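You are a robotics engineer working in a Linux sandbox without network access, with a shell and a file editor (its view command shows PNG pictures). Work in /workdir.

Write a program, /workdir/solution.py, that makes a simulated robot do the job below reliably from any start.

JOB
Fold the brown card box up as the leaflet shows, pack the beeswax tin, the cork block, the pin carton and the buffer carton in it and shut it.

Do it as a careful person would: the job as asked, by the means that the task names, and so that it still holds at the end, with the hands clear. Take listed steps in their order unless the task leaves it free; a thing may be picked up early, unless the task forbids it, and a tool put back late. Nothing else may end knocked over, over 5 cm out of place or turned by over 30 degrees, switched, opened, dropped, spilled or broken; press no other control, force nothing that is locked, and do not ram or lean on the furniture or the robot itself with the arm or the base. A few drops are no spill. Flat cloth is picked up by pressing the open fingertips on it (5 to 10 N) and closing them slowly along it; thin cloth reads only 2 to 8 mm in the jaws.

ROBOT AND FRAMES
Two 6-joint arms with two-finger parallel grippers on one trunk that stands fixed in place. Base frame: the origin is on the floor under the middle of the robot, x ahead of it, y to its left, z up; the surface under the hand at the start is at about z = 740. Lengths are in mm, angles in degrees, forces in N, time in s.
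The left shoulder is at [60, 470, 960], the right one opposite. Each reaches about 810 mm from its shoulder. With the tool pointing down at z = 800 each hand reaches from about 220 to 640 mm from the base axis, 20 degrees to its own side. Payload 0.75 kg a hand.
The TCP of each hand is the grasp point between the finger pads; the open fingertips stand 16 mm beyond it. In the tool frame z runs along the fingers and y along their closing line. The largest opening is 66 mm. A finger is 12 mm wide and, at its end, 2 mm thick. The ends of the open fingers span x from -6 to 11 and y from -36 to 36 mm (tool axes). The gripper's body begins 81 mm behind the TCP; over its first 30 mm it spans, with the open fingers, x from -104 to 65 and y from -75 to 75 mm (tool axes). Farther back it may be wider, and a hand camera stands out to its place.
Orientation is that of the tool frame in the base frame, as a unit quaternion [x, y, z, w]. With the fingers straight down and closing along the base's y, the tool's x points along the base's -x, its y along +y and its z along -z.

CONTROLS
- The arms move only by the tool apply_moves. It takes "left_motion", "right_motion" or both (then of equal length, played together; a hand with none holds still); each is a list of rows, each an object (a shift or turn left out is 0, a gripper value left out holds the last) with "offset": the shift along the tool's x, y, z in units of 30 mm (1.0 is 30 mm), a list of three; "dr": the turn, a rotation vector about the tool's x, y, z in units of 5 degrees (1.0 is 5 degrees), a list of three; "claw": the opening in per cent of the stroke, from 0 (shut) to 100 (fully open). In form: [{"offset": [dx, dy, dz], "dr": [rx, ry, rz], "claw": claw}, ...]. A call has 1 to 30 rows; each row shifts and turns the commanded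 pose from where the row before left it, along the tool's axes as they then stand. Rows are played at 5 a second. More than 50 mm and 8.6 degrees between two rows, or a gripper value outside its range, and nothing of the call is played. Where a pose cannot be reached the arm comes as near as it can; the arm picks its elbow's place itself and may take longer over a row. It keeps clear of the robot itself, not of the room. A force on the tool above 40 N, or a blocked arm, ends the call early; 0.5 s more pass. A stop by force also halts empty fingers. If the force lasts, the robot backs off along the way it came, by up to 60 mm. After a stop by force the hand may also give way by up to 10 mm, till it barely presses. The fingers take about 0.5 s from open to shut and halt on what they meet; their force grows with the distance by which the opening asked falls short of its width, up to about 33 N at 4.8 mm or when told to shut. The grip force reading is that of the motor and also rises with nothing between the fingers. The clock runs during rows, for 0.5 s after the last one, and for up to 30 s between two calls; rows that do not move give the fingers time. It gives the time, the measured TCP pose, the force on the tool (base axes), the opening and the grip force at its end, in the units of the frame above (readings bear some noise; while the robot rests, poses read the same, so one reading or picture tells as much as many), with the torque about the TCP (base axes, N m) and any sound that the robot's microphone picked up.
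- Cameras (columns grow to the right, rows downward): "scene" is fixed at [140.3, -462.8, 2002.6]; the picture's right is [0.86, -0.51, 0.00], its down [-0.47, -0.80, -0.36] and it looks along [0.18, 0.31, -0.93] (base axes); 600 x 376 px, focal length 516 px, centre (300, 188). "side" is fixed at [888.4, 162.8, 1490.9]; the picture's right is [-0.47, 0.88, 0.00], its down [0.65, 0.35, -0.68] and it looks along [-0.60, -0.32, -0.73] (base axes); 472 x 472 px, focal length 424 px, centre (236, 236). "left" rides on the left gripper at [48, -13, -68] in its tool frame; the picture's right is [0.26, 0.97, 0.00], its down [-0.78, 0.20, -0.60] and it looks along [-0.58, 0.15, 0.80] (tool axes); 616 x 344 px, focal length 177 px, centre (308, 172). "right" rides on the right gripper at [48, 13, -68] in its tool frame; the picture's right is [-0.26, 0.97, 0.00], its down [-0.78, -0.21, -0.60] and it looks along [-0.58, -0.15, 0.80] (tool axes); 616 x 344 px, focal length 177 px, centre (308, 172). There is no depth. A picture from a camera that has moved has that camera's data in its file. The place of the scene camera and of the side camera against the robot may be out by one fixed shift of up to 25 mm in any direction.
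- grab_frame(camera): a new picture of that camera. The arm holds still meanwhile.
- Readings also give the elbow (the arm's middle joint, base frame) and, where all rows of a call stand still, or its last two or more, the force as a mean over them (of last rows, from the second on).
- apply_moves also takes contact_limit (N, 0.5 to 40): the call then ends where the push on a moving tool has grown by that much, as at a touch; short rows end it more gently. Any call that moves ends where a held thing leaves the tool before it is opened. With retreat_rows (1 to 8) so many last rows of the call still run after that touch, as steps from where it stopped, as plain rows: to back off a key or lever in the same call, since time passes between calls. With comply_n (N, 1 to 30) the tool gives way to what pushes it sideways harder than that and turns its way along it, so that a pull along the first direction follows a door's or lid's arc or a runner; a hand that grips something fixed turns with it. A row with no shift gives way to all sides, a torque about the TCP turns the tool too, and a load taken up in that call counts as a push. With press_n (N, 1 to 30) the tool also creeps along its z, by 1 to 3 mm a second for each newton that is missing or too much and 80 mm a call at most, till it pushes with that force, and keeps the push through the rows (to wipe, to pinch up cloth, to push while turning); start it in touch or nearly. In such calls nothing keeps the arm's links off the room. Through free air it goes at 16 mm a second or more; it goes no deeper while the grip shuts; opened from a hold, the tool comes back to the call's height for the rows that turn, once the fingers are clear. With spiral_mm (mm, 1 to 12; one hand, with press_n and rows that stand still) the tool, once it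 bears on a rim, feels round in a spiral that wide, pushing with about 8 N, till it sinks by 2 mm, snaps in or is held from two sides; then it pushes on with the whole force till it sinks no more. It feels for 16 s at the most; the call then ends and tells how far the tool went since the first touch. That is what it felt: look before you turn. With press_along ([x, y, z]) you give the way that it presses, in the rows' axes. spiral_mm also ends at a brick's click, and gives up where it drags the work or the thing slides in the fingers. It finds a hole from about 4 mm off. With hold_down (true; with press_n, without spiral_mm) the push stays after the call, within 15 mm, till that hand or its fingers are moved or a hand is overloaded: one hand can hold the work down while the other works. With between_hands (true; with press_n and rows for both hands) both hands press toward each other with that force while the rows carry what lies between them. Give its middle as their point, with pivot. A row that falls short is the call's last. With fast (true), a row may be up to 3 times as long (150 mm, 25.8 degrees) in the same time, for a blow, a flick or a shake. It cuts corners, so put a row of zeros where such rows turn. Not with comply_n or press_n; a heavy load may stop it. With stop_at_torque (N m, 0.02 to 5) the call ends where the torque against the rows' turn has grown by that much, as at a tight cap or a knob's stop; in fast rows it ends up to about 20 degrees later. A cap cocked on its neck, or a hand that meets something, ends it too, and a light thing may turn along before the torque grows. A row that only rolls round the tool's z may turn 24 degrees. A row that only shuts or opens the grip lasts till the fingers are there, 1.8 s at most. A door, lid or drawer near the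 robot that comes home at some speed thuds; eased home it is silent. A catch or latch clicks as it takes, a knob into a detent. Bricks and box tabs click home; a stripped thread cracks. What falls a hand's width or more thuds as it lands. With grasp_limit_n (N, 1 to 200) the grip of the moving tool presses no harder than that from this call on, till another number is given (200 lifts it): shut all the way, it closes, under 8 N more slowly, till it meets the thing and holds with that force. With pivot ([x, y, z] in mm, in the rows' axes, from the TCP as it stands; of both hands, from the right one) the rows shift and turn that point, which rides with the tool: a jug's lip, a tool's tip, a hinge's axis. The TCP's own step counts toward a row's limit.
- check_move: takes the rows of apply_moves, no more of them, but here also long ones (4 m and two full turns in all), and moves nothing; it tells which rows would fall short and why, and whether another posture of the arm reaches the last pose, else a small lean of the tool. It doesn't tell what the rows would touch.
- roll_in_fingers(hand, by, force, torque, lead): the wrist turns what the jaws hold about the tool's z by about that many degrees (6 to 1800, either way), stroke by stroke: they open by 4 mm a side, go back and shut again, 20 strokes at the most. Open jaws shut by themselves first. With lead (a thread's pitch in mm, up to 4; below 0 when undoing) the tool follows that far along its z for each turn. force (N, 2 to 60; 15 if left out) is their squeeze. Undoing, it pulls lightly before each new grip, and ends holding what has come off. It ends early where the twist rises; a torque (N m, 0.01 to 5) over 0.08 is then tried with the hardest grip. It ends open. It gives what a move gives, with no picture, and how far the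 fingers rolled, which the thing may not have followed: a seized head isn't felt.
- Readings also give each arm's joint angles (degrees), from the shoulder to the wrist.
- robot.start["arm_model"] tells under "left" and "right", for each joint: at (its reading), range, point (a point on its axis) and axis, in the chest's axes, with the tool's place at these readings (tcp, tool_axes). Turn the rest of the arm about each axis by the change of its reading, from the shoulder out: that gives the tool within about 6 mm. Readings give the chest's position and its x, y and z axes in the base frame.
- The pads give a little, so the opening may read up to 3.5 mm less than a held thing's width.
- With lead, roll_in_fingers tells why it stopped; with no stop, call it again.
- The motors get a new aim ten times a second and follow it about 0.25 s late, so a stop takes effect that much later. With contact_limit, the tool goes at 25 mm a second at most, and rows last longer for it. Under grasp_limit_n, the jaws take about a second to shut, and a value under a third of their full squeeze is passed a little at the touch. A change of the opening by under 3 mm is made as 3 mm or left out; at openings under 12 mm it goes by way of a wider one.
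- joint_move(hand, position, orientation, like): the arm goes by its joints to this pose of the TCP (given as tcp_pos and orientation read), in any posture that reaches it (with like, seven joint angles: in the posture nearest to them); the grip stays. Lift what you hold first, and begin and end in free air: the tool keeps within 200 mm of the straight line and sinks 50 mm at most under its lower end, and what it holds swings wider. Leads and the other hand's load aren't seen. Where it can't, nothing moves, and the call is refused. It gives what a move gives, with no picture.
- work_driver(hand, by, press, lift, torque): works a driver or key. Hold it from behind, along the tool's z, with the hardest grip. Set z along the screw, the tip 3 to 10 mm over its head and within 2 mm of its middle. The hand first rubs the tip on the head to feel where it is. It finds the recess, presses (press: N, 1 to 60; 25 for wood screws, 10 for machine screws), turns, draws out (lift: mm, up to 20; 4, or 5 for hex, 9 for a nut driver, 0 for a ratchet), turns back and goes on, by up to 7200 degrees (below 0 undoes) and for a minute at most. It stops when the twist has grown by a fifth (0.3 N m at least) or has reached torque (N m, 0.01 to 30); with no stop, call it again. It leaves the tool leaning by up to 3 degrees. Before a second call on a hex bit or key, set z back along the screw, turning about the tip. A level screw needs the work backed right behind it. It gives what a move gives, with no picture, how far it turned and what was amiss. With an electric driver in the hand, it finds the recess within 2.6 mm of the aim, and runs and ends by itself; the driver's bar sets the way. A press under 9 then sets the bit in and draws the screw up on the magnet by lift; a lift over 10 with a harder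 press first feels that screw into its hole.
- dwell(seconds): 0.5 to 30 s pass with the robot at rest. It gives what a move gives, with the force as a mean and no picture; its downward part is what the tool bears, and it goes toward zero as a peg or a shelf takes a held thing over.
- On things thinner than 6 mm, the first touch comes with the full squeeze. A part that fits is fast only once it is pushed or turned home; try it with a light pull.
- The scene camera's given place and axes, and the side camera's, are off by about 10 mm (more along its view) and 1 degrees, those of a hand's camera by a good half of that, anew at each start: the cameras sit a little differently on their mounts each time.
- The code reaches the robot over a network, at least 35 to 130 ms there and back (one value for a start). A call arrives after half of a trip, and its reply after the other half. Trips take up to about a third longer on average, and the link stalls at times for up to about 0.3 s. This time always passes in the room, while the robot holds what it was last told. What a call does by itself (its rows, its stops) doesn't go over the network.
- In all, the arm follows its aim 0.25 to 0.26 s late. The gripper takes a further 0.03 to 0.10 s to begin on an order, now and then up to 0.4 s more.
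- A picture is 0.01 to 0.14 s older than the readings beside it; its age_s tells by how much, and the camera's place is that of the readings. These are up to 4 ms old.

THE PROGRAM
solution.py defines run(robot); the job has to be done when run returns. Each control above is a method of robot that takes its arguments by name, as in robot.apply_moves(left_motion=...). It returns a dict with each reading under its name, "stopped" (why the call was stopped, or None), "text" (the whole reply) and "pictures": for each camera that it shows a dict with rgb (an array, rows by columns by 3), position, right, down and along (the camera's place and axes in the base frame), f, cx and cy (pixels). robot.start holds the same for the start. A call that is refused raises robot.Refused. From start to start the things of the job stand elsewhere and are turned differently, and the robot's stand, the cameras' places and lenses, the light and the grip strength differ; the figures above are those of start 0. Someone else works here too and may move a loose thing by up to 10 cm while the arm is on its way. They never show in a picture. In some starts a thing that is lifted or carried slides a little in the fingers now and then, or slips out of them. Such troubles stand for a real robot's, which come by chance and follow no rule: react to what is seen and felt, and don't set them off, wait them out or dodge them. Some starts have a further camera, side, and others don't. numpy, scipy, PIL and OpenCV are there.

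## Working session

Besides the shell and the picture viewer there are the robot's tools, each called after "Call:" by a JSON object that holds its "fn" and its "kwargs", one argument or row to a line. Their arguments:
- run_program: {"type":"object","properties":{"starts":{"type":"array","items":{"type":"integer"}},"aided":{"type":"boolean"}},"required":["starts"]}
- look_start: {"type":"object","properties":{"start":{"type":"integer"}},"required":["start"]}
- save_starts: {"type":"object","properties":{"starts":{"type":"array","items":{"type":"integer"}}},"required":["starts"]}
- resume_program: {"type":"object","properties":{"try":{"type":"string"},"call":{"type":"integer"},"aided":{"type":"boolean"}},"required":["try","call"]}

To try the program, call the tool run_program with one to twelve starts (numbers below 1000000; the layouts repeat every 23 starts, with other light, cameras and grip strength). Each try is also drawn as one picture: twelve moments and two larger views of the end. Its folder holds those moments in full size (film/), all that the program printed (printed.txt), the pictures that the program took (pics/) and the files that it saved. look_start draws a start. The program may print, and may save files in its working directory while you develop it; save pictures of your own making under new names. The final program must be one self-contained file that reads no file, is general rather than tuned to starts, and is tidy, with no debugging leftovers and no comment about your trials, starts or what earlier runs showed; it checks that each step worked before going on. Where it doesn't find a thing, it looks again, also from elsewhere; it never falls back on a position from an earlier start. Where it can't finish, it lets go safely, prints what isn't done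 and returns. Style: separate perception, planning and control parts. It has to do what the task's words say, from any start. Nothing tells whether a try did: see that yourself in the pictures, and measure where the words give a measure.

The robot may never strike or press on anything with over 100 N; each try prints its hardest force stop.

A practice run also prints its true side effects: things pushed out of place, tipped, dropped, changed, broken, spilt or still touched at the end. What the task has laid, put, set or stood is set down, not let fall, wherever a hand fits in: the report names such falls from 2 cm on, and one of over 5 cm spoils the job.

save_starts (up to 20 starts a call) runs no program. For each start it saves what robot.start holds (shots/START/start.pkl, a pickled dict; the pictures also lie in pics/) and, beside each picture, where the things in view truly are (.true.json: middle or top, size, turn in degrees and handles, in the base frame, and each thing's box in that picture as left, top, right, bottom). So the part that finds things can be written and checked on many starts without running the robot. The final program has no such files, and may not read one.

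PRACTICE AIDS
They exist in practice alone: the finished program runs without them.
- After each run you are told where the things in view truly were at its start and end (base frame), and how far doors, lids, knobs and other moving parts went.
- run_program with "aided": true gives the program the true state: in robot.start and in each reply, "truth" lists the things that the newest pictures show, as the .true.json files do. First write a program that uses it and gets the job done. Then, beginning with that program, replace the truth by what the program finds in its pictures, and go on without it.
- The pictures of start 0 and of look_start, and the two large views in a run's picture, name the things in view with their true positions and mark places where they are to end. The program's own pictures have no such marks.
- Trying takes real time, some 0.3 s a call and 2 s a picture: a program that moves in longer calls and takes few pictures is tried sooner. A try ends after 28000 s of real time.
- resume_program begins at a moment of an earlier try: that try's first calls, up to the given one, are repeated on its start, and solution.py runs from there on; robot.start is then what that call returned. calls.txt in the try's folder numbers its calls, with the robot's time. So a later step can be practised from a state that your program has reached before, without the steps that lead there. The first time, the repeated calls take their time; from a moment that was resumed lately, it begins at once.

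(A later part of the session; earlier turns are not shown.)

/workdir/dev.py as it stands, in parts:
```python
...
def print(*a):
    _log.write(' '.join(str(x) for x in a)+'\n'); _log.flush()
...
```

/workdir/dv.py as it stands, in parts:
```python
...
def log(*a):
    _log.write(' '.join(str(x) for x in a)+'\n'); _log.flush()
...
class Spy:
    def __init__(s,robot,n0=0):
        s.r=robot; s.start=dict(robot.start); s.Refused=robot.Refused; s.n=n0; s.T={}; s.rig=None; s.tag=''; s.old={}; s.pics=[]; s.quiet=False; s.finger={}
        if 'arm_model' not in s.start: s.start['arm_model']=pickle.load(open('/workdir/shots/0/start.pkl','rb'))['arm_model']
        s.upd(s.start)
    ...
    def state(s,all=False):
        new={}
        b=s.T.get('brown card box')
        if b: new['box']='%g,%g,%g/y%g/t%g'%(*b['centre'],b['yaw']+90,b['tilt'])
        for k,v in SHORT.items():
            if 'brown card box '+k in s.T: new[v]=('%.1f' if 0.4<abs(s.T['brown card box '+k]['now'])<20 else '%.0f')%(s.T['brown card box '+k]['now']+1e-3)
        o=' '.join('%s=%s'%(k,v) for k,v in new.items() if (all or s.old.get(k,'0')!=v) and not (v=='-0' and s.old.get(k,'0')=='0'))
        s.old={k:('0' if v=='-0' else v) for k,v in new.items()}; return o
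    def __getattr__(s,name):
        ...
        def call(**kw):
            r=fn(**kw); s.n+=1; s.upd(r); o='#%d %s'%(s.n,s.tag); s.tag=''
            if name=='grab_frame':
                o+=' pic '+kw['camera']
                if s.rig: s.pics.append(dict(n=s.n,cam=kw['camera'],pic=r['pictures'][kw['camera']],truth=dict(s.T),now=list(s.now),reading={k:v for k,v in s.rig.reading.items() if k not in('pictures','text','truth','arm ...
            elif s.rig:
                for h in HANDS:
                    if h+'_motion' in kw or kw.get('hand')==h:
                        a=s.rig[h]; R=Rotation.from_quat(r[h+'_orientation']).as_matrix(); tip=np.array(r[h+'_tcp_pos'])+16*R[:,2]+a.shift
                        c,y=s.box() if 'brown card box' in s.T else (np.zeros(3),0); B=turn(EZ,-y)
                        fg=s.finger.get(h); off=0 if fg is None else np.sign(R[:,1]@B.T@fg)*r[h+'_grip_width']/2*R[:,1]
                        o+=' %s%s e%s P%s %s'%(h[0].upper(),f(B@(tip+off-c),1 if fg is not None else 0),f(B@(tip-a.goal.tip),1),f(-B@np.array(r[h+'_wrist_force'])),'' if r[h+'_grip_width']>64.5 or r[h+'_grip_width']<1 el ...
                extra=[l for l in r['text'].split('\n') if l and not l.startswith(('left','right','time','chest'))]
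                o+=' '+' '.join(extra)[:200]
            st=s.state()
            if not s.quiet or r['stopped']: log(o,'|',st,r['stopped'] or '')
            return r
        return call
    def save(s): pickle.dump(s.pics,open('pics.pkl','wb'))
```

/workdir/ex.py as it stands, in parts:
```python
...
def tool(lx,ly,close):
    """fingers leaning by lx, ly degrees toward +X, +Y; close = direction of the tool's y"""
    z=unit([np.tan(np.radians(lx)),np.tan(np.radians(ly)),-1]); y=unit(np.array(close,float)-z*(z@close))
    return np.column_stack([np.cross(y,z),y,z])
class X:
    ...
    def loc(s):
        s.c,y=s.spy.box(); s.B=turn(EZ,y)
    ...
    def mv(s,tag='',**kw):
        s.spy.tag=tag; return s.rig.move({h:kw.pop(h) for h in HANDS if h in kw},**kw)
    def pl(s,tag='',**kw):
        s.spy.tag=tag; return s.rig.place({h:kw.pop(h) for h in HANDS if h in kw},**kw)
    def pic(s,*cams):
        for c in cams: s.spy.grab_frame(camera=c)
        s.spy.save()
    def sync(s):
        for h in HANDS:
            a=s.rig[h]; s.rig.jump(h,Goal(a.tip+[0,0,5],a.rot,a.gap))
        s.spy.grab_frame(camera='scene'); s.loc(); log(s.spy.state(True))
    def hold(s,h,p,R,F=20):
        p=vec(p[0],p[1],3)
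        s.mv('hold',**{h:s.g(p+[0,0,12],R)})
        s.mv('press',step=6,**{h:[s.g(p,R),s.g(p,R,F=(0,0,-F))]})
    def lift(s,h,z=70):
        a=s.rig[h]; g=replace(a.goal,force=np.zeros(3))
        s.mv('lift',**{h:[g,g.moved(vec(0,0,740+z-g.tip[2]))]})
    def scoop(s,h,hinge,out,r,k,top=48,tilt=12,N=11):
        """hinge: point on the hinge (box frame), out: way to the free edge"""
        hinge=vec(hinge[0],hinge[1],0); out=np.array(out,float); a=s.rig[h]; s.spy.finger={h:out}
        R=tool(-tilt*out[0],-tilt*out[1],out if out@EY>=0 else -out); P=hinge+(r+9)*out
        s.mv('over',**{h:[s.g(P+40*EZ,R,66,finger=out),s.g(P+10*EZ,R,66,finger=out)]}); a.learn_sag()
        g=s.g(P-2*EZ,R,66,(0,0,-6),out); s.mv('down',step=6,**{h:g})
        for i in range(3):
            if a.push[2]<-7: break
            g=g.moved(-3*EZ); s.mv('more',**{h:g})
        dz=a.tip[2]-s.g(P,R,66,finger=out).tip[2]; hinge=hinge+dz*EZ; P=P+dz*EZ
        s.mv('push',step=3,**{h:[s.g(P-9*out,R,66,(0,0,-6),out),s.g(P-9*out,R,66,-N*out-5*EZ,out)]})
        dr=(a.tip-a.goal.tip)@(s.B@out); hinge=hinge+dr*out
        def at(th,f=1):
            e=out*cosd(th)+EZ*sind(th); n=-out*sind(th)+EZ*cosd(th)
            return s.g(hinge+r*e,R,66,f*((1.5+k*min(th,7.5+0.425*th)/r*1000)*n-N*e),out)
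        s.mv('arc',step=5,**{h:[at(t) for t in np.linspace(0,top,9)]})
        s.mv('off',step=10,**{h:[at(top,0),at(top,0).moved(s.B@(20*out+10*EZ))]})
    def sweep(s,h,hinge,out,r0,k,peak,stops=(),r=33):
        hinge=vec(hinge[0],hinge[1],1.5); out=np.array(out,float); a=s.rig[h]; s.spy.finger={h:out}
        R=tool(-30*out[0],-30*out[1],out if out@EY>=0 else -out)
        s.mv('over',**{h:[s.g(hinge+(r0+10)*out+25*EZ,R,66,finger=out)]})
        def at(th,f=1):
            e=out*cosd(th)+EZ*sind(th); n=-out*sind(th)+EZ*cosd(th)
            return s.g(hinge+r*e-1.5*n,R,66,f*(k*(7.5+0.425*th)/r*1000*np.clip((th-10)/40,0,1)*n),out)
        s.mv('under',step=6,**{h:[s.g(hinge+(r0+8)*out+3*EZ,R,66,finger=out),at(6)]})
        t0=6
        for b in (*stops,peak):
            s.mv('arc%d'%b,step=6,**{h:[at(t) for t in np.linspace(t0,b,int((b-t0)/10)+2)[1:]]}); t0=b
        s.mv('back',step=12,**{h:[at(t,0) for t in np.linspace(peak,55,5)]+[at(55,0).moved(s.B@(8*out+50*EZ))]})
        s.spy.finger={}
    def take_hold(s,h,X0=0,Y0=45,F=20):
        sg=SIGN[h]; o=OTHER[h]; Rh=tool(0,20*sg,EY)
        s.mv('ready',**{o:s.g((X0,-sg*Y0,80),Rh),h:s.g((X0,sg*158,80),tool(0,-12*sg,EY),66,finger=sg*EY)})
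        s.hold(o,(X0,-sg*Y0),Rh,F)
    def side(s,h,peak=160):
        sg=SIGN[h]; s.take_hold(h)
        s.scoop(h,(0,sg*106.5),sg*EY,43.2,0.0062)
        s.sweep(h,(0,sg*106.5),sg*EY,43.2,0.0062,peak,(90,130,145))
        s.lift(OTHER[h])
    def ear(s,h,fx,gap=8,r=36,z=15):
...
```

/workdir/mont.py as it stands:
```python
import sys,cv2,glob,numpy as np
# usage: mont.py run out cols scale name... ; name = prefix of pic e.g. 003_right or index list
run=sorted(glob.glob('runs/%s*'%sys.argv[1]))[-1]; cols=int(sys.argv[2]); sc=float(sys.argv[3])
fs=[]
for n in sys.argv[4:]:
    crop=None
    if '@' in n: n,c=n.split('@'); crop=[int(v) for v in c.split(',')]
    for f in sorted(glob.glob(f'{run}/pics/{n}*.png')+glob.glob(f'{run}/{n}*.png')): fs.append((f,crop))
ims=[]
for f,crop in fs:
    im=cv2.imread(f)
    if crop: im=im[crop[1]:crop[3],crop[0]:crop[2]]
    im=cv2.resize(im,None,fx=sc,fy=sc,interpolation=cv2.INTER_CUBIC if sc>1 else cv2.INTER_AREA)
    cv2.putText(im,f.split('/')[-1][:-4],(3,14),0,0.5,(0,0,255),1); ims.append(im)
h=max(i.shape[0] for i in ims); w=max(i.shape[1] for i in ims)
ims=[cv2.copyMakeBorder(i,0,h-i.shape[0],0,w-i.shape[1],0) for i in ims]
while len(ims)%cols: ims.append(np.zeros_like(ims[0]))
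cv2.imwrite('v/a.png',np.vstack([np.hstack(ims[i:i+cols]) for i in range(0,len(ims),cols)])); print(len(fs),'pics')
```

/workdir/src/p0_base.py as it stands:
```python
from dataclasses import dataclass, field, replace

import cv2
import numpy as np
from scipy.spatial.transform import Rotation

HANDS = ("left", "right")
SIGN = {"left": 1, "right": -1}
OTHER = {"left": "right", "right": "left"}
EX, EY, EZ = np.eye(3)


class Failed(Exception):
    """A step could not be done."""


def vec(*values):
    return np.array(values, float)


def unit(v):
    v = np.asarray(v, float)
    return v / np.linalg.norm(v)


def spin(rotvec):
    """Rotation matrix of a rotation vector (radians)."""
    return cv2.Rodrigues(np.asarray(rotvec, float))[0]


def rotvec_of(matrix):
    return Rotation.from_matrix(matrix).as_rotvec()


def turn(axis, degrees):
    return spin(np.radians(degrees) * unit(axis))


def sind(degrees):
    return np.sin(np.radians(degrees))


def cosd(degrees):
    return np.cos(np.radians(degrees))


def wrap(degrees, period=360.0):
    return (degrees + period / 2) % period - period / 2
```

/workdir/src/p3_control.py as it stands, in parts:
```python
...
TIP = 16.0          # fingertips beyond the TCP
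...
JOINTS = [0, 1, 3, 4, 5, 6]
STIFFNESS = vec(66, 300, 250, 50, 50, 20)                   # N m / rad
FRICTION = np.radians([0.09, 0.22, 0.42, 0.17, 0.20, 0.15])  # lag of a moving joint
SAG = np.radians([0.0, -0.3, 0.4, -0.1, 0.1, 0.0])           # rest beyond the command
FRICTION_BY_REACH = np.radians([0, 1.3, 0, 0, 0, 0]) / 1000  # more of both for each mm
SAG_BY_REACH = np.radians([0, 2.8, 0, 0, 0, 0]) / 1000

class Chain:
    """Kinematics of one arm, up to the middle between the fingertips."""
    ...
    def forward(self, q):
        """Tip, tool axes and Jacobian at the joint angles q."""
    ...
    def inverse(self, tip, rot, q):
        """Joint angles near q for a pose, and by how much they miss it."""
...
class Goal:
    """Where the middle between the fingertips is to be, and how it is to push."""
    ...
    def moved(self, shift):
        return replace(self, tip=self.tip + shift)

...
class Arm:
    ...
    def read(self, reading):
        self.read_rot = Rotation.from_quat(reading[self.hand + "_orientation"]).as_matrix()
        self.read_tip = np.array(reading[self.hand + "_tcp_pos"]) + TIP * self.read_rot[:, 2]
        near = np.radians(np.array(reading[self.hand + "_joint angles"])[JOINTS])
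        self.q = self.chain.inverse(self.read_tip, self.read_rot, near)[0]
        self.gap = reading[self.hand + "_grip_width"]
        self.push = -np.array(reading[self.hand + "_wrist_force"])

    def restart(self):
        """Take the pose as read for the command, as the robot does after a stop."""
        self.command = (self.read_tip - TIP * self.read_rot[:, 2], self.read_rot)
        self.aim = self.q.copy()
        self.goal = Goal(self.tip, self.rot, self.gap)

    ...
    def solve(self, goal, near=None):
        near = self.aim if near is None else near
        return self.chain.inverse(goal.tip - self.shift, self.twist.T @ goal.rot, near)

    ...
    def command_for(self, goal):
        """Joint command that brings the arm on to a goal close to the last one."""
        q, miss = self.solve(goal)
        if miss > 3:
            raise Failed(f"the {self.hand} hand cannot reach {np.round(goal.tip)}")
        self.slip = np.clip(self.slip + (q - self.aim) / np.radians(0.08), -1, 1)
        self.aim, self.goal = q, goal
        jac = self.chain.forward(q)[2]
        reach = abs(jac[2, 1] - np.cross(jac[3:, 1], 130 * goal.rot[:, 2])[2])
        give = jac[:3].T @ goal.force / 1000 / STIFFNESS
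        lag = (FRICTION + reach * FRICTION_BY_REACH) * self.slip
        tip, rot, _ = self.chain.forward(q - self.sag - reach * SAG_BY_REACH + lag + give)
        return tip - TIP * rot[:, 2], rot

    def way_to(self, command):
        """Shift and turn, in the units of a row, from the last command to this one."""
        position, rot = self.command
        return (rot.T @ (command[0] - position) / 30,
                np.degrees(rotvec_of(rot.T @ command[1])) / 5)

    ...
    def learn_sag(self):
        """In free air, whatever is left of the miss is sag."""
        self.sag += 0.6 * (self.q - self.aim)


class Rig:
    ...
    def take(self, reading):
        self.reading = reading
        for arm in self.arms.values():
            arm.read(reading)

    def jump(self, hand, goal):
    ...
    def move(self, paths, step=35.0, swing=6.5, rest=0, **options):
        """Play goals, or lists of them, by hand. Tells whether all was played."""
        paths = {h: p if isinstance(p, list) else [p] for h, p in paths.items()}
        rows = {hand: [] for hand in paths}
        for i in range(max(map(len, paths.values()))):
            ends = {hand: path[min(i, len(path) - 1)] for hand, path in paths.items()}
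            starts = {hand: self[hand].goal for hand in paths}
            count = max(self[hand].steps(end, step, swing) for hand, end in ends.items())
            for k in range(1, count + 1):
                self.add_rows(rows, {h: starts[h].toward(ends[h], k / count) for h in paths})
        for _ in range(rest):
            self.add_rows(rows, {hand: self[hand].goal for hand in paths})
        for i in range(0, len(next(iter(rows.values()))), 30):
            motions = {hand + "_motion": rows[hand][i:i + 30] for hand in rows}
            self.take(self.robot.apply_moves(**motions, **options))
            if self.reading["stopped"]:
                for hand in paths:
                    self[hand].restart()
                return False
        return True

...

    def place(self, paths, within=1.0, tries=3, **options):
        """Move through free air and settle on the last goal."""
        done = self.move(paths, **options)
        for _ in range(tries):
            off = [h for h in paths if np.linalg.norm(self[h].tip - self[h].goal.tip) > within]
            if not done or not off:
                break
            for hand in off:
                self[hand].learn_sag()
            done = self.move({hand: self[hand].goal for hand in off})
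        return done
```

```bash
cd /workdir && python3 - <<'EOF'
s=open('dv.py').read()
s=s.replace("'time','chest'))]","'time','chest','stops so','stopped'))]")
s=s.replace("log(o,'|',st,r['stopped'] or '')","log(o,'|',st,(r['stopped'] or '')[:90])")
s=s.replace("            st=s.state()\n","""            st=s.state()
            if s.rig and name=='apply_moves':
                s.rec.append({h:dict(c=s.rig[h].command,s=s.rig[h].slip.copy(),Fff=s.rig[h].goal.force,moved=h+'_motion' in kw,opt=[k for k in kw if 'motion' not in k],stopped=r['stopped'],**{k:r[h+'_'+k] for k in('tcp_pos','orientation','wrist_force','moment','joint angles')}) for h in HANDS})
""")
s=s.replace("s.finger={}","s.finger={}; s.rec=[]")
s=s.replace("def save(s): ","def save(s): pickle.dump((s.start['arm_model'],s.rec),open('rec.pkl','wb')); ")
open('dv.py','w').write(s)
EOF
cat > solution.py <<'EOF'
import sys; sys.path.insert(0,'/workdir')
from ex import *
def run(robot):
    x=X(robot); x.spy.quiet=True; x.sync(); rng=np.random.default_rng(1)
    for i in range(30):
        t={}
        for h in HANDS:
            sg=SIGN[h]; a=x.rig[h]
            for k in range(200):
                p=vec(rng.uniform(280,510),rng.uniform(-60,330),rng.uniform(830,920))
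                if (i//15)%2==(h=='left'): p[1]=rng.uniform(-130,150)
                else: p[1]=rng.uniform(340,400)
                p[1]*=sg
                R=tool(rng.uniform(-20,10),-sg*rng.uniform(0,30),turn(EZ,rng.uniform(-60,60))@EY)
                g=Goal(p,R,0); q,m=a.solve(g)
                if m<0.1 and np.degrees(abs(q-a.aim))[:5].min()>1.5 and np.degrees(q[2])>35: break
            t[h]=g
        if i%15==0:
            x.mv(**{h:Goal(vec(380,SIGN[h]*350,900),tool(0,0,EY)) for h in HANDS})
        x.mv(**t)
    x.spy.quiet=False
    h='left'; sg=1; out=EY; a=x.rig[h]
    x.take_hold(h); x.spy.finger={h:out}
    R=tool(0,-12,EY)
    for pn in (2,4):
        P=vec(0,160,0)
        x.mv('over',**{h:[x.g(P+30*EZ,R,66,finger=out),x.g(P+6*EZ,R,66,finger=out)]})
        x.mv('down',**{h:a.goal},rest=8,press_n=pn,press_along=(R.T@-EZ).tolist()); log(x.rig.reading['text'].split('\n')[-3:])
        x.mv('still',**{h:a.goal})
        x.mv('push',**{h:a.goal.moved(x.B@(-22*out))},step=1.5,press_n=pn,press_along=(R.T@-EZ).tolist())
        x.mv('still',**{h:a.goal})
        x.mv('back',**{h:a.goal.moved(x.B@(22*out+10*EZ))},step=5)
        x.mv('up',**{h:a.goal.moved(x.B@(30*EZ))})
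    x.spy.save()
EOF
cat > an5.py <<'EOF'
import sys,glob,pickle; sys.path.insert(0,'src')
from p3_control import *
np.set_printoptions(precision=2,suppress=True,linewidth=200)
for d in sorted(glob.glob('runs/%s*'%sys.argv[1])):
    m,rec=pickle.load(open(d+'/rec.pkl','rb'))
    for h in HANDS:
        ch=Chain(m[h],vec(0,0,960)); E=[];S=[];G=[];T=[]
        for r in rec[:int(sys.argv[2])]:
            r=r[h]; R=Rotation.from_quat(r['orientation']).as_matrix(); q=ch.inverse(np.array(r['tcp_pos'])+16*R[:,2],R,np.radians(np.array(r['joint angles'])[JOINTS]))[0]
            c=ch.inverse(r['c'][0]+16*r['c'][1][:,2],r['c'][1],q)[0]
            tip,R,J=ch.forward(q); Jw=J[:3]-np.cross(J[3:].T,130*R[:,2]).T; Jt=J[:3]-np.cross(J[3:].T,16*R[:,2]).T
            T.append(-Jt.T@r['wrist_force']/1000-J[3:].T@r['moment']); E.append(np.degrees(c-q)); S.append(r['s']); G.append(-Jw[2]/1000)
        E,S,G,T=map(np.array,(E,S,G,T))
        print(d,h)
        for j in range(6):
            A=np.c_[np.ones(len(E)),G[:,j],T[:,j]]
            c=np.linalg.lstsq(A,E[:,j],rcond=1e-4)[0]
            ok=abs(S[:,j])>.99; B=np.c_[np.ones(len(E)),G[:,j],S[:,j],S[:,j]*G[:,j]][ok]; c2=np.linalg.lstsq(B,E[ok,j],rcond=1e-3)[0]
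            print(j,'c-q ~ 1,G,tau',c,'K %.0f'%(57.3/c[2]),'rms %.3f'%np.std(A@c-E[:,j]),'| ~1,G,s,sG',c2,'rms %.3f'%np.std(B@c2-E[ok,j]),' tau/s %.2f'%np.mean(T[ok,j]*S[ok,j]))
EOF
```

```text
(no output)
```

Call:
{"fn": "run_program", "kwargs": {
  "starts": [19],
  "aided": true
}}

```text
start 19: the program ran to its end; ended at 112 s after 52 calls; force stops 0; side effects: care box is still touched; picture: runs/015_start19/film.png
truly, at the start (base frame, mm): brown card box middle [401.0, 5.0, 741.0], turned -92.0 degrees; beeswax tin middle [466.0, 332.0, 758.0], turned 50.0 degrees; brown card box inside top [403.0, 5.0, 743.0], turned -92.0 degrees; cork block middle [530.0, 278.0, 758.0], turned 58.0 degrees; pin carton middle [435.0, -262.0, 758.0], turned 54.0 degrees; buffer carton middle [507.0, -305.0, 758.0], turned 65.0 degrees; brown card box left front ear middle [321.0, 136.0, 741.0], turned to -0.0 degrees (shut 90.0, open 0.0); brown card box left side middle [406.0, 133.0, 741.0], turned to 0.0 degrees (shut 90.0, open 0.0); brown card box right front ear middle [311.0, -120.0, 741.0], turned to -0.0 degrees (shut 90.0, open 0.0); brown card box front wall middle [318.0, 8.0, 741.0], turned to -0.0 degrees (shut 90.0, open 0.0); brown card box right side middle [397.0, -123.0, 741.0], turned to 0.0 degrees (shut 90.0, open 0.0); brown card box wall top middle [293.0, 9.0, 741.0], turned to -0.0 degrees (shut 90.0, open 0.0); brown card box inner wall middle [269.0, 10.0, 741.0], turned to -0.0 degrees (shut 90.0, open 0.0); brown card box left back ear middle [488.0, 130.0, 741.0], turned to 0.0 degrees (shut 90.0, open 0.0); brown card box right back ear middle [479.0, -126.0, 741.0], turned to 0.0 degrees (shut 90.0, open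 0.0); brown card box back wall middle [484.0, 2.0, 741.0], turned to -0.0 degrees (shut 90.0, open 0.0)
truly, at the end (base frame, mm): brown card box middle [403.0, 7.0, 741.0], turned -92.0 degrees; beeswax tin middle [466.0, 332.0, 758.0], turned 50.0 degrees; brown card box inside top [405.0, 7.0, 743.0], turned -92.0 degrees; cork block middle [530.0, 278.0, 758.0], turned 58.0 degrees; pin carton middle [435.0, -262.0, 758.0], turned 54.0 degrees; buffer carton middle [507.0, -305.0, 758.0], turned 65.0 degrees; brown card box left side middle [408.0, 135.0, 742.0], turned to 0.2 degrees (shut 90.0, open 0.0); brown card box right side middle [398.0, -121.0, 741.0], turned to 0.1 degrees (shut 90.0, open 0.0); brown card box back wall middle [486.0, 4.0, 741.0], turned to 0.1 degrees (shut 90.0, open 0.0); brown card box left front ear middle [322.0, 138.0, 742.0], turned to -0.0 degrees (shut 90.0, open 0.0); brown card box left back ear middle [490.0, 132.0, 742.0], turned to 0.1 degrees (shut 90.0, open 0.0); brown card box right back ear middle [481.0, -124.0, 742.0], turned to 0.1 degrees (shut 90.0, open 0.0); brown card box front wall middle [320.0, 10.0, 742.0], turned to 0.0 degrees (shut 90.0, open 0.0); brown card box right front ear middle [313.0, -118.0, 742.0], turned to 0.0 degrees (shut 90.0, open 0.0); brown card box wall top middle [295.0, 11.0, 742.0], turned to -0.0 degrees (shut 90.0, open 0.0); brown card box inner wall middle [270.0, 12.0, 742.0], turned to -0.0 degrees (shut 90.0, open 0.0)
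truly, parts that move: brown card box left front ear turns from 90 (shut) to 0 (open) degrees: -0 at the start, -0 to -0 on the way, -0 at the end; brown card box left side turns from 90 (shut) to 0 (open) degrees: 0 at the start, 0 to 0.2 on the way, 0.2 at the end; brown card box right front ear turns from 90 (shut) to 0 (open) degrees: -0 at the start, -0 to -0 on the way, 0 at the end; brown card box front wall turns from 90 (shut) to 0 (open) degrees: -0 at the start, -0 to -0 on the way, 0 at the end; brown card box right side turns from 90 (shut) to 0 (open) degrees: 0 at the start, 0 to 0.1 on the way, 0.1 at the end; brown card box wall top turns from 90 (shut) to 0 (open) degrees: -0 at the start, -0 to -0 on the way, -0 at the end; brown card box inner wall turns from 90 (shut) to 0 (open) degrees: -0 at the start, -0 to -0 on the way, -0 at the end; brown card box left back ear turns from 90 (shut) to 0 (open) degrees: 0 at the start, 0 to 0.1 on the way, 0.1 at the end
```

```bash
cd /workdir && ./L; python3 an5.py 015 35
```

```text
box=401,5,741/y-2/t0 LS=0 RS=0 LFE=0 RFE=0 LBE=0 RBE=0 FW=0 WT=0 IW=0 BW=0
#36 ready L(-0,126,85) e(-0.0,0.6,-1.4) P(-4,4,1)  R(-2,-45,78) e(-2.4,-0.4,-1.6) P(3,4,0)   |  
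#37 hold R(-2,-45,14) e(-1.7,0.0,-1.3) P(-1,-1,-2)   |  
#38 press R(-3,-46,4) e(-1.5,1.5,1.5) P(-1,-0,-26)   | box=403,7,741/y-2/t0 
#39 over L(-2.6,158.5,6.0) e(-0.6,0.7,0.1) P(-0,1,-2)   |  
#40 down L(-3.1,158.8,1.8) e(-1.0,1.0,-4.1) P(0,-0,-4)   |  
["left joints allow a turn about the tool's z of: [200.0, -140.0]", 'chest position: [-0.4, 0.1, 959.9]', 'chest axes: [[1.0, 0.0, 0.0004], [0.0, 1.0, -0.0001], [-0.0004, 0.0001, 1.0]]']
#41 still L(-3.2,158.9,1.9) e(-1.0,1.0,-4.1) P(-0,-0,-3)   |  
#42 push L(-0.8,144.3,1.9) e(2.1,8.3,-4.4) P(8,-8,-6)   |  
#43 still L(-0.8,144.3,1.8) e(2.1,8.3,-4.5) P(7,-9,-5)   |  
#44 back L(-2.8,158.2,12.2) e(-0.8,0.3,-3.8) P(-4,3,1)   |  
#45 up L(-1.1,158.6,42.6) e(0.8,0.7,-3.4) P(-0,1,2)   |  
#46 over L(-2.7,158.4,2.6) e(-0.7,0.5,-3.4) P(0,1,-1)   |  
#47 down L(-2.7,158.5,1.7) e(-0.6,0.6,-4.3) P(0,-0,-4)   |  
["left joints allow a turn about the tool's z of: [200.0, -140.0]", 'chest position: [-0.5, 0.1, 959.9]', 'chest axes: [[1.0, 0.0, 0.0004], [0.0, 1.0, 0.0], [-0.0004, 0.0, 1.0]]']
#48 still L(-2.7,158.5,1.7) e(-0.6,0.6,-4.3) P(0,1,-4)   |  
#49 push L(-0.6,144.3,1.6) e(2.4,8.4,-4.6) P(7,-9,-8)   |  
#50 still L(-0.5,144.2,1.6) e(2.5,8.3,-4.6) P(8,-9,-7)   |  
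#51 back L(-2.6,158.0,10.6) e(-0.5,0.1,-5.4) P(-4,3,3)   |  
#52 up L(-1.2,158.7,42.0) e(0.8,0.8,-4.0) P(-0,0,2)   |  
runs/015_start19 left
0 c-q ~ 1,G,tau [-0.01  0.    0.16] K 355 rms 0.159 | ~1,G,s,sG [-0.    0.    0.14  0.  ] rms 0.098  tau/s 0.06
1 c-q ~ 1,G,tau [-0.94 -0.96 -0.95] K -60 rms 0.750 | ~1,G,s,sG [ 0.03 -2.41  0.1   1.63] rms 0.109  tau/s -0.09
2 c-q ~ 1,G,tau [ 0.13 -2.07  0.38] K 153 rms 0.170 | ~1,G,s,sG [ 0.1  -2.19 -0.19  2.42] rms 0.180  tau/s 1.19
3 c-q ~ 1,G,tau [ -0.16 -12.97  -0.61] K -94 rms 0.194 | ~1,G,s,sG [-0.09 -8.55  0.12  2.07] rms 0.185  tau/s 0.01
4 c-q ~ 1,G,tau [ 0.04 -8.03 -0.21] K -276 rms 0.281 | ~1,G,s,sG [ 0.04 -2.48  0.28  1.63] rms 0.214  tau/s -0.45
5 c-q ~ 1,G,tau [-0.   -0.   -2.07] K -28 rms 0.301 | ~1,G,s,sG [-0.02 -0.    0.19  0.  ] rms 0.242  tau/s -0.00
runs/015_start19 right
0 c-q ~ 1,G,tau [-0.03  0.    0.03] K 2285 rms 0.148 | ~1,G,s,sG [-0.03  0.    0.1   0.  ] rms 0.108  tau/s 0.04
1 c-q ~ 1,G,tau [-1.13  0.97  0.19] K 299 rms 0.634 | ~1,G,s,sG [-0.19 -1.7   0.05  1.71] rms 0.386  tau/s 0.50
2 c-q ~ 1,G,tau [ 0.89 -5.22  0.29] K 200 rms 0.313 | ~1,G,s,sG [ 0.75 -4.72  0.25  0.93] rms 0.212  tau/s 1.06
3 c-q ~ 1,G,tau [ -0.14 -15.73   0.65] K 88 rms 0.291 | ~1,G,s,sG [ 0.01 -3.75  0.18 -2.01] rms 0.272  tau/s -0.01
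4 c-q ~ 1,G,tau [ 0.04  0.85 -0.16] K -359 rms 0.307 | ~1,G,s,sG [0.07 5.2  0.26 4.  ] rms 0.206  tau/s -0.44
5 c-q ~ 1,G,tau [-0.05 -0.   -3.31] K -17 rms 0.298 | ~1,G,s,sG [-0.01  0.    0.22  0.  ] rms 0.218  tau/s -0.00
```

```bash
cd /workdir && python3 - <<'EOF'
s=open('src/p3_control.py').read()
s=s.replace("[0.09, 0.22, 0.42, 0.17, 0.20, 0.15]","[0.10, 0.10, 0.42, 0.15, 0.24, 0.17]").replace("[0.0, -0.3, 0.4, -0.1, 0.1, 0.0]) ","[0.0, 0.05, 0.45, 0.0, 0.0, 0.0])").replace("[0, 1.3, 0","[0, 1.55, 0").replace("[0, 2.8, 0","[0, 2.1, 0")
s=s.replace('''        self.command = (self.read_tip - TIP * self.read_rot[:, 2], self.read_rot)
        self.aim = self.q.copy()
''','''        self.command = self.tcp_at(self.q - self.droop(self.q))
        self.aim = self.q.copy()
''')
a=s.index('        jac = self.chain.forward(q)[2]\n        reach'); b=s.index('    def way_to')
s=s[:a]+'''        give = self.chain.forward(q)[2][:3].T @ goal.force / 1000 / STIFFNESS
        lag = (FRICTION + self.reach(q) * FRICTION_BY_REACH) * self.slip
        return self.tcp_at(q - self.droop(q) + lag + give)

    def tcp_at(self, q):
        tip, rot, _ = self.chain.forward(q)
        return tip - TIP * rot[:, 2], rot

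    def reach(self, q):
        """Lever of the gripper's weight about the shoulder."""
        _, rot, jac = self.chain.forward(q)
        return abs(jac[2, 1] - np.cross(jac[3:, 1], 130 * rot[:, 2])[2])

    def droop(self, q):
        return self.sag + self.reach(q) * SAG_BY_REACH

'''+s[b:]
s=s.replace('''                for hand in paths:
                    self[hand].restart()
''','''                for arm in self.arms.values():
                    arm.restart()
''')
a=s.index('    def place')
s=s[:a]+'''    def place(self, paths, within=3.0, **options):
        """Move through free air and settle on the last goal."""
        done = self.move(paths, **options)
        for last in (False, False, True):
            if not done:
                break
            for hand in paths:
                self[hand].learn_sag()
            paths = {h: self[h].goal for h in paths
                     if np.linalg.norm(self[h].tip - self[h].goal.tip) > within}
            if last or not paths:
                break
            done = self.move(paths)
        return done

    def feel(self, hand, path=None, newtons=2.5, **options):
        """Keep the fingertips lightly on what lies below, first letting them sink on to it."""
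        arm = self[hand]
        done = self.move({hand: path or arm.goal}, press_n=newtons,
                         press_along=(-arm.command[1][2]).tolist(), **options)
        if done:
            crept = (arm.tip[2] - arm.goal.tip[2]) * EZ
            arm.command = arm.command[0] + crept, arm.command[1]
            arm.goal = arm.goal.moved(crept)
            arm.aim = arm.solve(arm.goal)[0]
        return done
'''
open('src/p3_control.py','w').write(s)
s=open('ex.py').read()
a=s.index('    def hold(s'); b=s.index('    def lift(s')
s=s[:a]+'''    def feel(s,tag,h,*a,**kw):
        s.spy.tag=tag; return s.rig.feel(h,*a,**kw)
    def hold(s,h,p,R,F=20):
        p=vec(p[0],p[1],3); a=s.rig[h]
        s.pl('hold',**{h:s.g(p+[0,0,10],R)})
        s.feel('touch',h,rest=6)
        s.mv('press',**{h:replace(a.goal,tip=a.tip,force=-F*EZ)})
        s.loc()
'''+s[b:]
s=s.replace("s.mv('lift',","s.pl('lift',within=9,").replace("s.mv('ready',","s.pl('ready',within=9,").replace("s.mv('over',","s.pl('over',").replace("s.mv('back',","s.pl('back',within=9,").replace("s.mv('off',","s.pl('off',within=9,")
a=s.index("        g=s.g(P-2*EZ"); b=s.index("        dr=(a.tip")
s=s[:a]+'''        s.feel('down',h,rest=6)
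        dz=a.tip[2]-s.g(P,R,66,finger=out).tip[2]; hinge=hinge+dz*EZ; P=P+dz*EZ
        s.feel('push',h,[s.g(P-11*out,R,66,finger=out),s.g(P-11*out,R,66,-N/2*out,out),s.g(P-11*out,R,66,-N*out,out)],step=1.5,rest=2)
'''+s[b:]
s=s.replace("dr=(a.tip-a.goal.tip)@(s.B@out); hinge=hinge+dr*out","hinge=hinge+((a.tip-a.goal.tip)@(s.B@out)-2)*out").replace("; a.learn_sag()","")
open('ex.py','w').write(s)
EOF
cat > solution.py <<'EOF'
import sys; sys.path.insert(0,'/workdir')
from ex import *
def run(robot):
    x=X(robot); x.sync()
    x.side('left'); x.pic('scene','left','right'); x.loc()
    x.side('right',150); x.pic('scene','left','right','side'); x.loc()
    for h in('right','left'):
        x.take_hold(h); x.ear(h,-1); x.lift(OTHER[h]); x.pic('scene','left','right','side'); x.loc()
EOF
```

```text
(no output)
```

Call:
{"fn": "run_program", "kwargs": {
  "starts": [18],
  "aided": true
}}

```text
start 18: the program ran to its end; ended at 104 s after 76 calls; force stops 0; side effects: none; picture: runs/016_start18/film.png
truly, at the start (base frame, mm): brown card box middle [319.0, -54.0, 741.0], turned -85.0 degrees; beeswax tin middle [325.0, 183.0, 758.0], turned 134.0 degrees; brown card box inside top [321.0, -54.0, 743.0], turned -85.0 degrees; cork block middle [385.0, 240.0, 758.0], turned 142.0 degrees; pin carton middle [312.0, -390.0, 758.0], turned 54.0 degrees; buffer carton middle [384.0, -433.0, 758.0], turned 65.0 degrees; brown card box left side middle [308.0, 74.0, 741.0], turned to 0.0 degrees (shut 90.0, open 0.0); brown card box left back ear middle [391.0, 80.0, 741.0], turned to 0.0 degrees (shut 90.0, open 0.0); brown card box left front ear middle [223.0, 67.0, 741.0], turned to -0.0 degrees (shut 90.0, open 0.0); finish goods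 board middle [360.0, 216.0, 744.0], turned 134.0 degrees; brown card box right side middle [330.0, -182.0, 741.0], turned to 0.0 degrees (shut 90.0, open 0.0); brown card box left lid wing middle [473.0, 77.0, 741.0], turned to 0.0 degrees (shut 90.0, open 0.0); brown card box back wall middle [402.0, -47.0, 741.0], turned to -0.0 degrees (shut 90.0, open 0.0); brown card box right back ear middle [412.0, -174.0, 741.0], turned to 0.0 degrees (shut 90.0, open 0.0); brown card box right front ear middle [245.0, -188.0, 741.0], turned to -0.0 degrees (shut 90.0, open 0.0); brown card box front wall middle [236.0, -61.0, 741.0], turned to -0.0 degrees (shut 90.0, open 0.0)
truly, at the end (base frame, mm): brown card box middle [320.0, -60.0, 741.0], turned -86.0 degrees; beeswax tin middle [325.0, 183.0, 758.0], turned 134.0 degrees; brown card box inside top [322.0, -59.0, 743.0], turned -86.0 degrees; cork block middle [385.0, 240.0, 758.0], turned 142.0 degrees; pin carton middle [312.0, -390.0, 758.0], turned 54.0 degrees; buffer carton middle [384.0, -433.0, 758.0], turned 65.0 degrees; brown card box left side middle [310.0, 67.0, 750.0], turned to 22.3 degrees (shut 90.0, open 0.0); brown card box left front ear middle [225.0, 60.0, 749.0], turned to -1.4 degrees (shut 90.0, open 0.0); brown card box right side middle [330.0, -187.0, 742.0], turned to 0.1 degrees (shut 90.0, open 0.0); brown card box front wall middle [237.0, -66.0, 742.0], turned to 0.0 degrees (shut 90.0, open 0.0); brown card box left back ear middle [392.0, 73.0, 750.0], turned to 0.1 degrees (shut 90.0, open 0.0); brown card box back wall middle [403.0, -53.0, 742.0], turned to 0.0 degrees (shut 90.0, open 0.0); brown card box right back ear middle [412.0, -181.0, 742.0], turned to 0.1 degrees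 (shut 90.0, open 0.0); brown card box right front ear middle [245.0, -194.0, 742.0], turned to 0.0 degrees (shut 90.0, open 0.0); brown card box wall top middle [212.0, -68.0, 742.0], turned to -0.0 degrees (shut 90.0, open 0.0); brown card box inner wall middle [188.0, -70.0, 742.0], turned to -0.0 degrees (shut 90.0, open 0.0)
truly, parts that move: brown card box left side turns from 90 (shut) to 0 (open) degrees: 0 at the start, 0 to 59.4 on the way, 22.3 at the end; brown card box left back ear turns from 90 (shut) to 0 (open) degrees: 0 at the start, 0 to 0.1 on the way, 0.1 at the end; brown card box left front ear turns from 90 (shut) to 0 (open) degrees: -0 at the start, -1.6 to -0 on the way, -1.4 at the end; brown card box right side turns from 90 (shut) to 0 (open) degrees: 0 at the start, 0 to 0.1 on the way, 0.1 at the end; brown card box left lid wing turns from 90 (shut) to 0 (open) degrees: 0 at the start, 0 to 0 on the way, 0 at the end; brown card box back wall turns from 90 (shut) to 0 (open) degrees: -0 at the start, -0 to 0.1 on the way, 0 at the end; brown card box right back ear turns from 90 (shut) to 0 (open) degrees: 0 at the start, 0 to 0.1 on the way, 0.1 at the end; brown card box right front ear turns from 90 (shut) to 0 (open) degrees: -0 at the start, -0 to -0 on the way, 0 at the end
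```

```bash
cd /workdir && ./L | grep -v -e pic -e ready -e hold
```

```text
#1  L(34,141,264) e(-0.9,1.5,-1.8) P(3,-4,2)   | box=319,-54,741/y5/t0 
#2  R(18,-172,290) e(-1.6,-1.3,-0.6) P(3,2,1)   |  
box=319,-54,741/y5/t0 LS=0 RS=0 LFE=0 RFE=0 LBE=0 RBE=0 FW=0 BW=0 LW=0
#6 touch R(-2,-44,3) e(-2.3,0.8,-10.2) P(-1,-0,-1)   |  
#7 press R(-3,-45,1) e(-1.6,-2.0,-1.5) P(-5,-5,-10)   | box=318,-55,741/y5/t0 
#8 over L(1.2,158.8,7.7) e(1.3,0.1,-2.3) P(0,-1,-1)   |  
#9 down L(0.1,158.2,-0.9) e(0.1,-0.5,-10.9) P(-1,0,-2)   |  
#10 push L(-0.3,152.5,-1.1) e(3.5,-3.2,0.0) P(2,-18,-4)   | box=320,-63,741/y4/t0 
#11 arc L(0.6,132.8,35.9) e(5.1,-6.4,5.5) P(1,-11,-9)   | box=321,-64,741/y4/t0 LS=59 
#12 off L(-5.2,157.1,39.3) e(-0.5,-2.2,-1.9) P(-2,4,2)   | LS=30 
#13 over L(-4.6,168.0,25.9) e(0.2,-0.8,-0.7) P(-1,2,2)   |  
#14 under L(-4.5,148.2,2.8) e(0.6,-0.4,-0.6) P(1,-3,-1)   |  
#15 arc90 L(-12.3,104.6,39.7) e(-8.1,-12.1,6.0) P(2,-3,-1)   |  
#16 arc130 L(-16.1,88.9,24.9) e(-12.5,-6.6,-2.8) P(1,-2,-1)   |  
#17 arc145 L(-15.9,87.7,13.4) e(-12.2,-1.8,-8.5) P(1,-2,-0)   |  
#18 arc160 L(-15.5,86.5,0.7) e(-11.8,1.0,-14.1) P(1,-4,-3)   |  
#19 back L(-7.8,144.8,78.3) e(-2.8,1.1,0.7) P(-2,3,2)   |  
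#20 lift R(-1,-35,71) e(1.3,1.6,0.8) P(-0,0,2)   | box=320,-62,741/y4/t0 
#26 touch L(-0,45,-1) e(-0.1,0.0,-14.3) P(-0,-0,-2)   |  
#27 press L(-0,45,-1) e(-0.2,1.2,0.1) P(-2,5,-19)   | box=320,-61,741/y4/t0 
#28 over R(-0.1,-159.1,10.3) e(-0.1,-0.7,0.2) P(-1,0,-2)   |  
#29 down R(0.8,-159.1,2.2) e(-0.1,-0.5,-7.8) P(-0,0,-2)   | box=319,-61,741/y4/t0 
#30 push R(2.0,-148.6,0.7) e(2.4,1.0,-1.4) P(3,15,-6)   | box=320,-59,741/y4/t0 
#31 arc R(-7.2,-113.9,34.0) e(-8.0,21.0,0.6) P(0,0,3)   | box=320,-58,741/y4/t0 
#32 off R(-0.9,-153.8,41.3) e(-0.7,1.3,-3.0) P(-3,-3,2)   |  
#33 over R(1.3,-161.9,26.4) e(1.3,0.5,-0.1) P(-0,-1,-1)   |  
#34 under R(0.4,-142.3,4.0) e(0.6,-0.2,0.5) P(3,2,-2)   |  
#35 arc90 R(-8.8,-96.0,39.3) e(-9.3,14.4,5.3) P(1,1,-1)   |  
#36 arc130 R(-12.9,-77.3,25.5) e(-13.3,11.8,-2.1) P(2,2,-1)   |  
#37 arc145 R(-12.6,-75.6,16.2) e(-12.8,7.5,-5.6) P(2,2,-1)   |  
#38 arc150 R(-12.3,-75.8,12.5) e(-12.6,5.7,-7.1) P(1,1,-2)   |  
#39 back R(-0.7,-138.2,79.3) e(-0.6,-0.7,1.4) P(-0,-1,3)   |  
#40 lift L(1,42,73) e(1.2,0.2,2.9) P(0,0,2)   | box=320,-59,742/y4/t0 
#47 touch L(0,45,-1) e(0.3,0.1,-14.3) P(1,-2,-2)   | box=320,-59,741/y4/t0 
#48 press L(1,46,-2) e(0.3,-0.4,-0.2) P(-1,4,-19)   | box=320,-60,741/y4/t0 
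#49 over R(-70.0,-141.1,74.4) e(0.6,-0.8,-0.6) P(1,2,-0)   |  
#50 down R(-71.0,-141.0,15.3) e(-0.4,-0.6,0.3) P(-0,-0,-2)   |  
#51 ear0 R(-95.0,-106.5,15.6) e(-0.7,0.7,0.5) P(2,1,-1) w33  |  
#52 ear90 R(-59.2,-69.8,15.3) e(-0.7,1.1,0.1) P(3,2,-0)   |  
#53 ear140 R(-31.6,-81.4,14.9) e(-0.4,1.6,-0.1) P(3,2,-1) w57  |  
#54 pinch R(-27.1,-98.5,14.3) e(0.8,1.2,-0.7) P(2,2,-1) w9  |  
#55 open R(-20.4,-79.8,69.3) e(-0.4,0.4,-0.6) P(0,-0,3) w40  |  
#56 lift L(3,44,73) e(3.0,-1.4,3.5) P(-0,2,2)   | box=320,-59,741/y4/t0 
#63 touch R(-0,-45,3) e(-0.2,-0.1,-10.0) P(-1,0,-2)   |  
#64 press R(-1,-46,1) e(-0.4,-0.6,-1.7) P(-2,-2,-17)   |  
#65 over L(-70.4,140.0,74.2) e(0.2,-0.3,-0.8) P(1,-3,-0)   |  
#66 down L(-71.1,140.9,14.9) e(-0.5,0.6,-0.1) P(-1,-1,-3)   | LS=21 LFE=-1.5 
#67 ear0 L(-94.0,106.5,14.9) e(0.3,-0.5,-0.1) P(1,-3,-2) w33  | LS=22 LFE=-1.6 
#68 ear90 L(-60.1,70.8,14.6) e(-1.8,-0.1,-0.4) P(3,-3,-1)   |  
#69 ear140 L(-34.1,81.8,14.7) e(-2.9,-1.2,-0.4) P(2,-4,-3) w57  | LS=19.8 LFE=-1.4 
#70 pinch L(-28.2,99.8,14.1) e(-0.1,-0.2,-0.9) P(3,-3,-0) w8  | LS=22 
#71 open L(-20.3,78.4,70.2) e(-0.2,-1.6,0.2) P(-0,1,2) w40  |  
#72 lift R(-1,-44,73) e(-1.1,0.5,3.0) P(1,-0,2)   | box=320,-60,741/y4/t0 
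```

```bash
cd /workdir && cat > solution.py <<'EOF'
import sys; sys.path.insert(0,'/workdir')
from ex import *
def run(robot):
    x=X(robot); x.sync(); s=x
    h='right'; sg=-1; x.take_hold(h)
    out=-EY; a=s.rig[h]; s.spy.finger={h:out}; N=11
    for tilt in (12,18):
        R=tool(0,tilt,EY); P=vec(0,-158.7,0)
        s.pl('over',**{h:[s.g(P+40*EZ,R,66,finger=out),s.g(P+10*EZ,R,66,finger=out)]})
        s.feel('down',h,rest=6); x.pic('right')
        s.feel('down',h,rest=4,newtons=5)
        dz=a.tip[2]-s.g(P,R,66,finger=out).tip[2]; P=P+dz*EZ
        s.feel('push',h,[s.g(P-11*out,R,66,finger=out),s.g(P-11*out,R,66,-N/2*out,out),s.g(P-11*out,R,66,-N*out,out)],step=1.5,rest=2)
        x.pic('right'); g=a.goal
        for z in (0,1,2,3,4,6):
            s.mv('z',**{h:replace(g.moved(z*EZ),force=g.force+1.5*EZ)})
        x.pic('right')
        s.pl('off',**{h:[replace(a.goal,force=np.zeros(3)),s.g(P+40*EZ,R,66,finger=out)]})
EOF
```

```text
(no output)
```

Call:
{"fn": "resume_program", "kwargs": {
  "try": "016_start18",
  "call": 23,
  "aided": true
}}

```text
start 18: the program ran to its end; ended at 72 s after 38 calls; force stops 0; side effects: care box is still touched; picture: runs/017_start18/film.png
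truly, at the start (base frame, mm): brown card box middle [319.0, -54.0, 741.0], turned -85.0 degrees; beeswax tin middle [325.0, 183.0, 758.0], turned 134.0 degrees; brown card box inside top [321.0, -54.0, 743.0], turned -85.0 degrees; cork block middle [385.0, 240.0, 758.0], turned 142.0 degrees; pin carton middle [312.0, -390.0, 758.0], turned 54.0 degrees; buffer carton middle [384.0, -433.0, 758.0], turned 65.0 degrees; brown card box left side middle [308.0, 74.0, 741.0], turned to 0.0 degrees (shut 90.0, open 0.0); brown card box left back ear middle [391.0, 80.0, 741.0], turned to 0.0 degrees (shut 90.0, open 0.0); brown card box left front ear middle [223.0, 67.0, 741.0], turned to -0.0 degrees (shut 90.0, open 0.0); finish goods board middle [360.0, 216.0, 744.0], turned 134.0 degrees; brown card box right side middle [330.0, -182.0, 741.0], turned to 0.0 degrees (shut 90.0, open 0.0); brown card box left lid wing middle [473.0, 77.0, 741.0], turned to 0.0 degrees (shut 90.0, open 0.0); brown card box back wall middle [402.0, -47.0, 741.0], turned to -0.0 degrees (shut 90.0, open 0.0); brown card box right back ear middle [412.0, -174.0, 741.0], turned to 0.0 degrees (shut 90.0, open 0.0); brown card box right front ear middle [245.0, -188.0, 741.0], turned to -0.0 degrees (shut 90.0, open 0.0); brown card box front wall middle [236.0, -61.0, 741.0], turned to -0.0 degrees (shut 90.0, open 0.0)
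truly, at the end (base frame, mm): brown card box middle [319.0, -52.0, 741.0], turned -85.0 degrees; beeswax tin middle [325.0, 183.0, 758.0], turned 134.0 degrees; brown card box inside top [320.0, -52.0, 743.0], turned -85.0 degrees; cork block middle [385.0, 240.0, 758.0], turned 142.0 degrees; pin carton middle [312.0, -390.0, 758.0], turned 54.0 degrees; buffer carton middle [384.0, -433.0, 758.0], turned 65.0 degrees; brown card box right side middle [330.0, -180.0, 742.0], turned to 0.7 degrees (shut 90.0, open 0.0); brown card box left side middle [308.0, 73.0, 752.0], turned to 29.9 degrees (shut 90.0, open 0.0); brown card box back wall middle [402.0, -45.0, 741.0], turned to 0.1 degrees (shut 90.0, open 0.0); brown card box front wall middle [236.0, -59.0, 742.0], turned to 0.0 degrees (shut 90.0, open 0.0); brown card box right front ear middle [245.0, -187.0, 742.0], turned to 0.0 degrees (shut 90.0, open 0.0); brown card box right back ear middle [412.0, -172.0, 742.0], turned to 0.2 degrees (shut 90.0, open 0.0); brown card box left back ear middle [390.0, 80.0, 752.0], turned to 0.1 degrees (shut 90.0, open 0.0); brown card box left front ear middle [223.0, 65.0, 752.0], turned to 0.0 degrees (shut 90.0, open 0.0); brown card box wall top middle [211.0, -62.0, 742.0], turned to -0.0 degrees (shut 90.0, open 0.0); brown card box inner wall middle [187.0, -64.0, 742.0], turned to -0.0 degrees (shut 90.0, open 0.0)
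truly, parts that move: brown card box left side turns from 90 (shut) to 0 (open) degrees: 0 at the start, 0 to 59.4 on the way, 29.9 at the end; brown card box left back ear turns from 90 (shut) to 0 (open) degrees: 0 at the start, 0 to 0.1 on the way, 0.1 at the end; brown card box left front ear turns from 90 (shut) to 0 (open) degrees: -0 at the start, -0 to -0 on the way, 0 at the end; brown card box right side turns from 90 (shut) to 0 (open) degrees: 0 at the start, 0 to 5.1 on the way, 0.7 at the end; brown card box left lid wing turns from 90 (shut) to 0 (open) degrees: 0 at the start, 0 to 0 on the way, 0 at the end; brown card box back wall turns from 90 (shut) to 0 (open) degrees: -0 at the start, -0 to 0.2 on the way, 0.1 at the end; brown card box right back ear turns from 90 (shut) to 0 (open) degrees: 0 at the start, 0 to 0.2 on the way, 0.2 at the end; brown card box right front ear turns from 90 (shut) to 0 (open) degrees: -0 at the start, -0 to -0 on the way, 0 at the end
```

```bash
cd /workdir && ./L | grep -v -e ready -e hold; python3 mont.py 017 3 1 '*_right'
```

```text
#1  L(-8,116,94) e(-1.4,1.5,-0.7) P(0,1,1)   | box=320,-62,741/y4/t0 LS=30 
#2  R(-2,-36,71) e(-1.1,-1.3,-0.0) P(-0,0,0)   |  
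#3  pic scene |  
box=320,-62,741/y4/t0 LS=30 RS=0 LFE=0 RFE=0 LBE=0 RBE=0 FW=0 WT=0 IW=0 BW=0
#6 touch L(-1,47,-1) e(-0.9,1.7,-14.3) P(1,-2,-2)   |  
#7 press L(-1,48,-2) e(-1.9,4.0,-0.3) P(-2,6,-8)   | box=318,-59,741/y4/t0 
#8 over R(-0.3,-159.2,10.7) e(-0.4,-0.7,0.6) P(-1,-0,-1)   |  
#9 down R(-1.1,-160.6,1.6) e(-1.1,-1.1,-8.6) P(1,0,-2)   | box=318,-58,741/y4/t0 
#10  pic right |  
#11 down R(-0.9,-160.6,-0.3) e(-0.8,-1.0,-1.8) P(2,3,-10)   |  
#12 push R(1.9,-149.3,0.3) e(2.3,3.3,0.8) P(4,15,-4)   | box=318,-54,741/y4/t0 
#13  pic right |  
#14 z R(-0.5,-148.9,0.3) e(2.6,3.6,-0.0) P(4,15,-3)   | box=318,-54,741/y5/t0 
#15 z R(-0.5,-148.3,0.5) e(2.4,4.2,-0.8) P(1,12,3)   |  
#16 z R(-0.5,-148.3,0.8) e(2.4,4.2,-1.5) P(1,11,3)   |  
#17 z R(-0.7,-149.4,1.5) e(2.3,4.2,-1.7) P(-1,11,3)   | box=318,-53,741/y5/t0 RS=1.3 
#18 z R(-0.6,-149.0,2.0) e(2.3,4.6,-2.2) P(-1,12,3)   | RS=2.2 
#19 z R(-0.4,-148.7,3.7) e(2.6,4.8,-2.4) P(-1,12,3)   | RS=4.8 
#20  pic right | RS=5.1 
#21 off R(-3.0,-164.1,36.7) e(0.1,0.3,-3.0) P(-2,-2,2)   | RS=0.5 
#22  R(-4.7,-166.5,37.7) e(-1.4,-2.1,-2.0) P(-3,-1,3)   |  
#23  R(-5.8,-166.8,38.4) e(-2.4,-2.3,-1.4) P(-0,-0,2)   |  
#24 over R(-0.9,-160.6,10.7) e(2.3,3.7,0.8) P(-1,-1,-1)   |  
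#25  R(-2.5,-162.2,8.9) e(0.7,2.2,-1.0) P(-1,-1,-0)   |  
#26 down R(-3.4,-165.0,2.7) e(-0.1,-0.6,-7.4) P(-1,0,-2)   |  
#27  pic right |  
#28 down R(-3.5,-165.1,-0.3) e(0.2,-0.7,-2.9) P(2,3,-10)   |  
#29 push R(-2.1,-150.7,0.5) e(1.0,2.8,0.9) P(4,15,-8)   | RS=0 
#30  pic right |  
#31 z R(-1.8,-150.4,0.6) e(1.4,3.1,0.1) P(3,15,-6)   |  
#32 z R(-1.7,-150.3,0.7) e(1.6,3.2,-0.8) P(-0,11,4)   |  
#33 z R(-1.8,-150.4,0.9) e(1.6,3.1,-1.6) P(-0,10,2)   |  
#34 z R(-1.6,-150.3,1.4) e(1.7,3.2,-2.1) P(-1,9,4)   | RS=0.9 
#35 z R(-1.0,-149.7,2.0) e(2.3,3.8,-2.4) P(-1,11,4)   | RS=1.9 
#36 z R(-1.6,-150.6,3.6) e(2.7,3.8,-2.7) P(-1,12,4)   | box=319,-52,741/y5/t0 RS=4.2 
#37  pic right | RS=4.3 
#38 off R(-4.0,-166.8,37.2) e(0.6,-1.5,-2.5) P(-3,-3,2)   | RS=0.7 
7 pics
```

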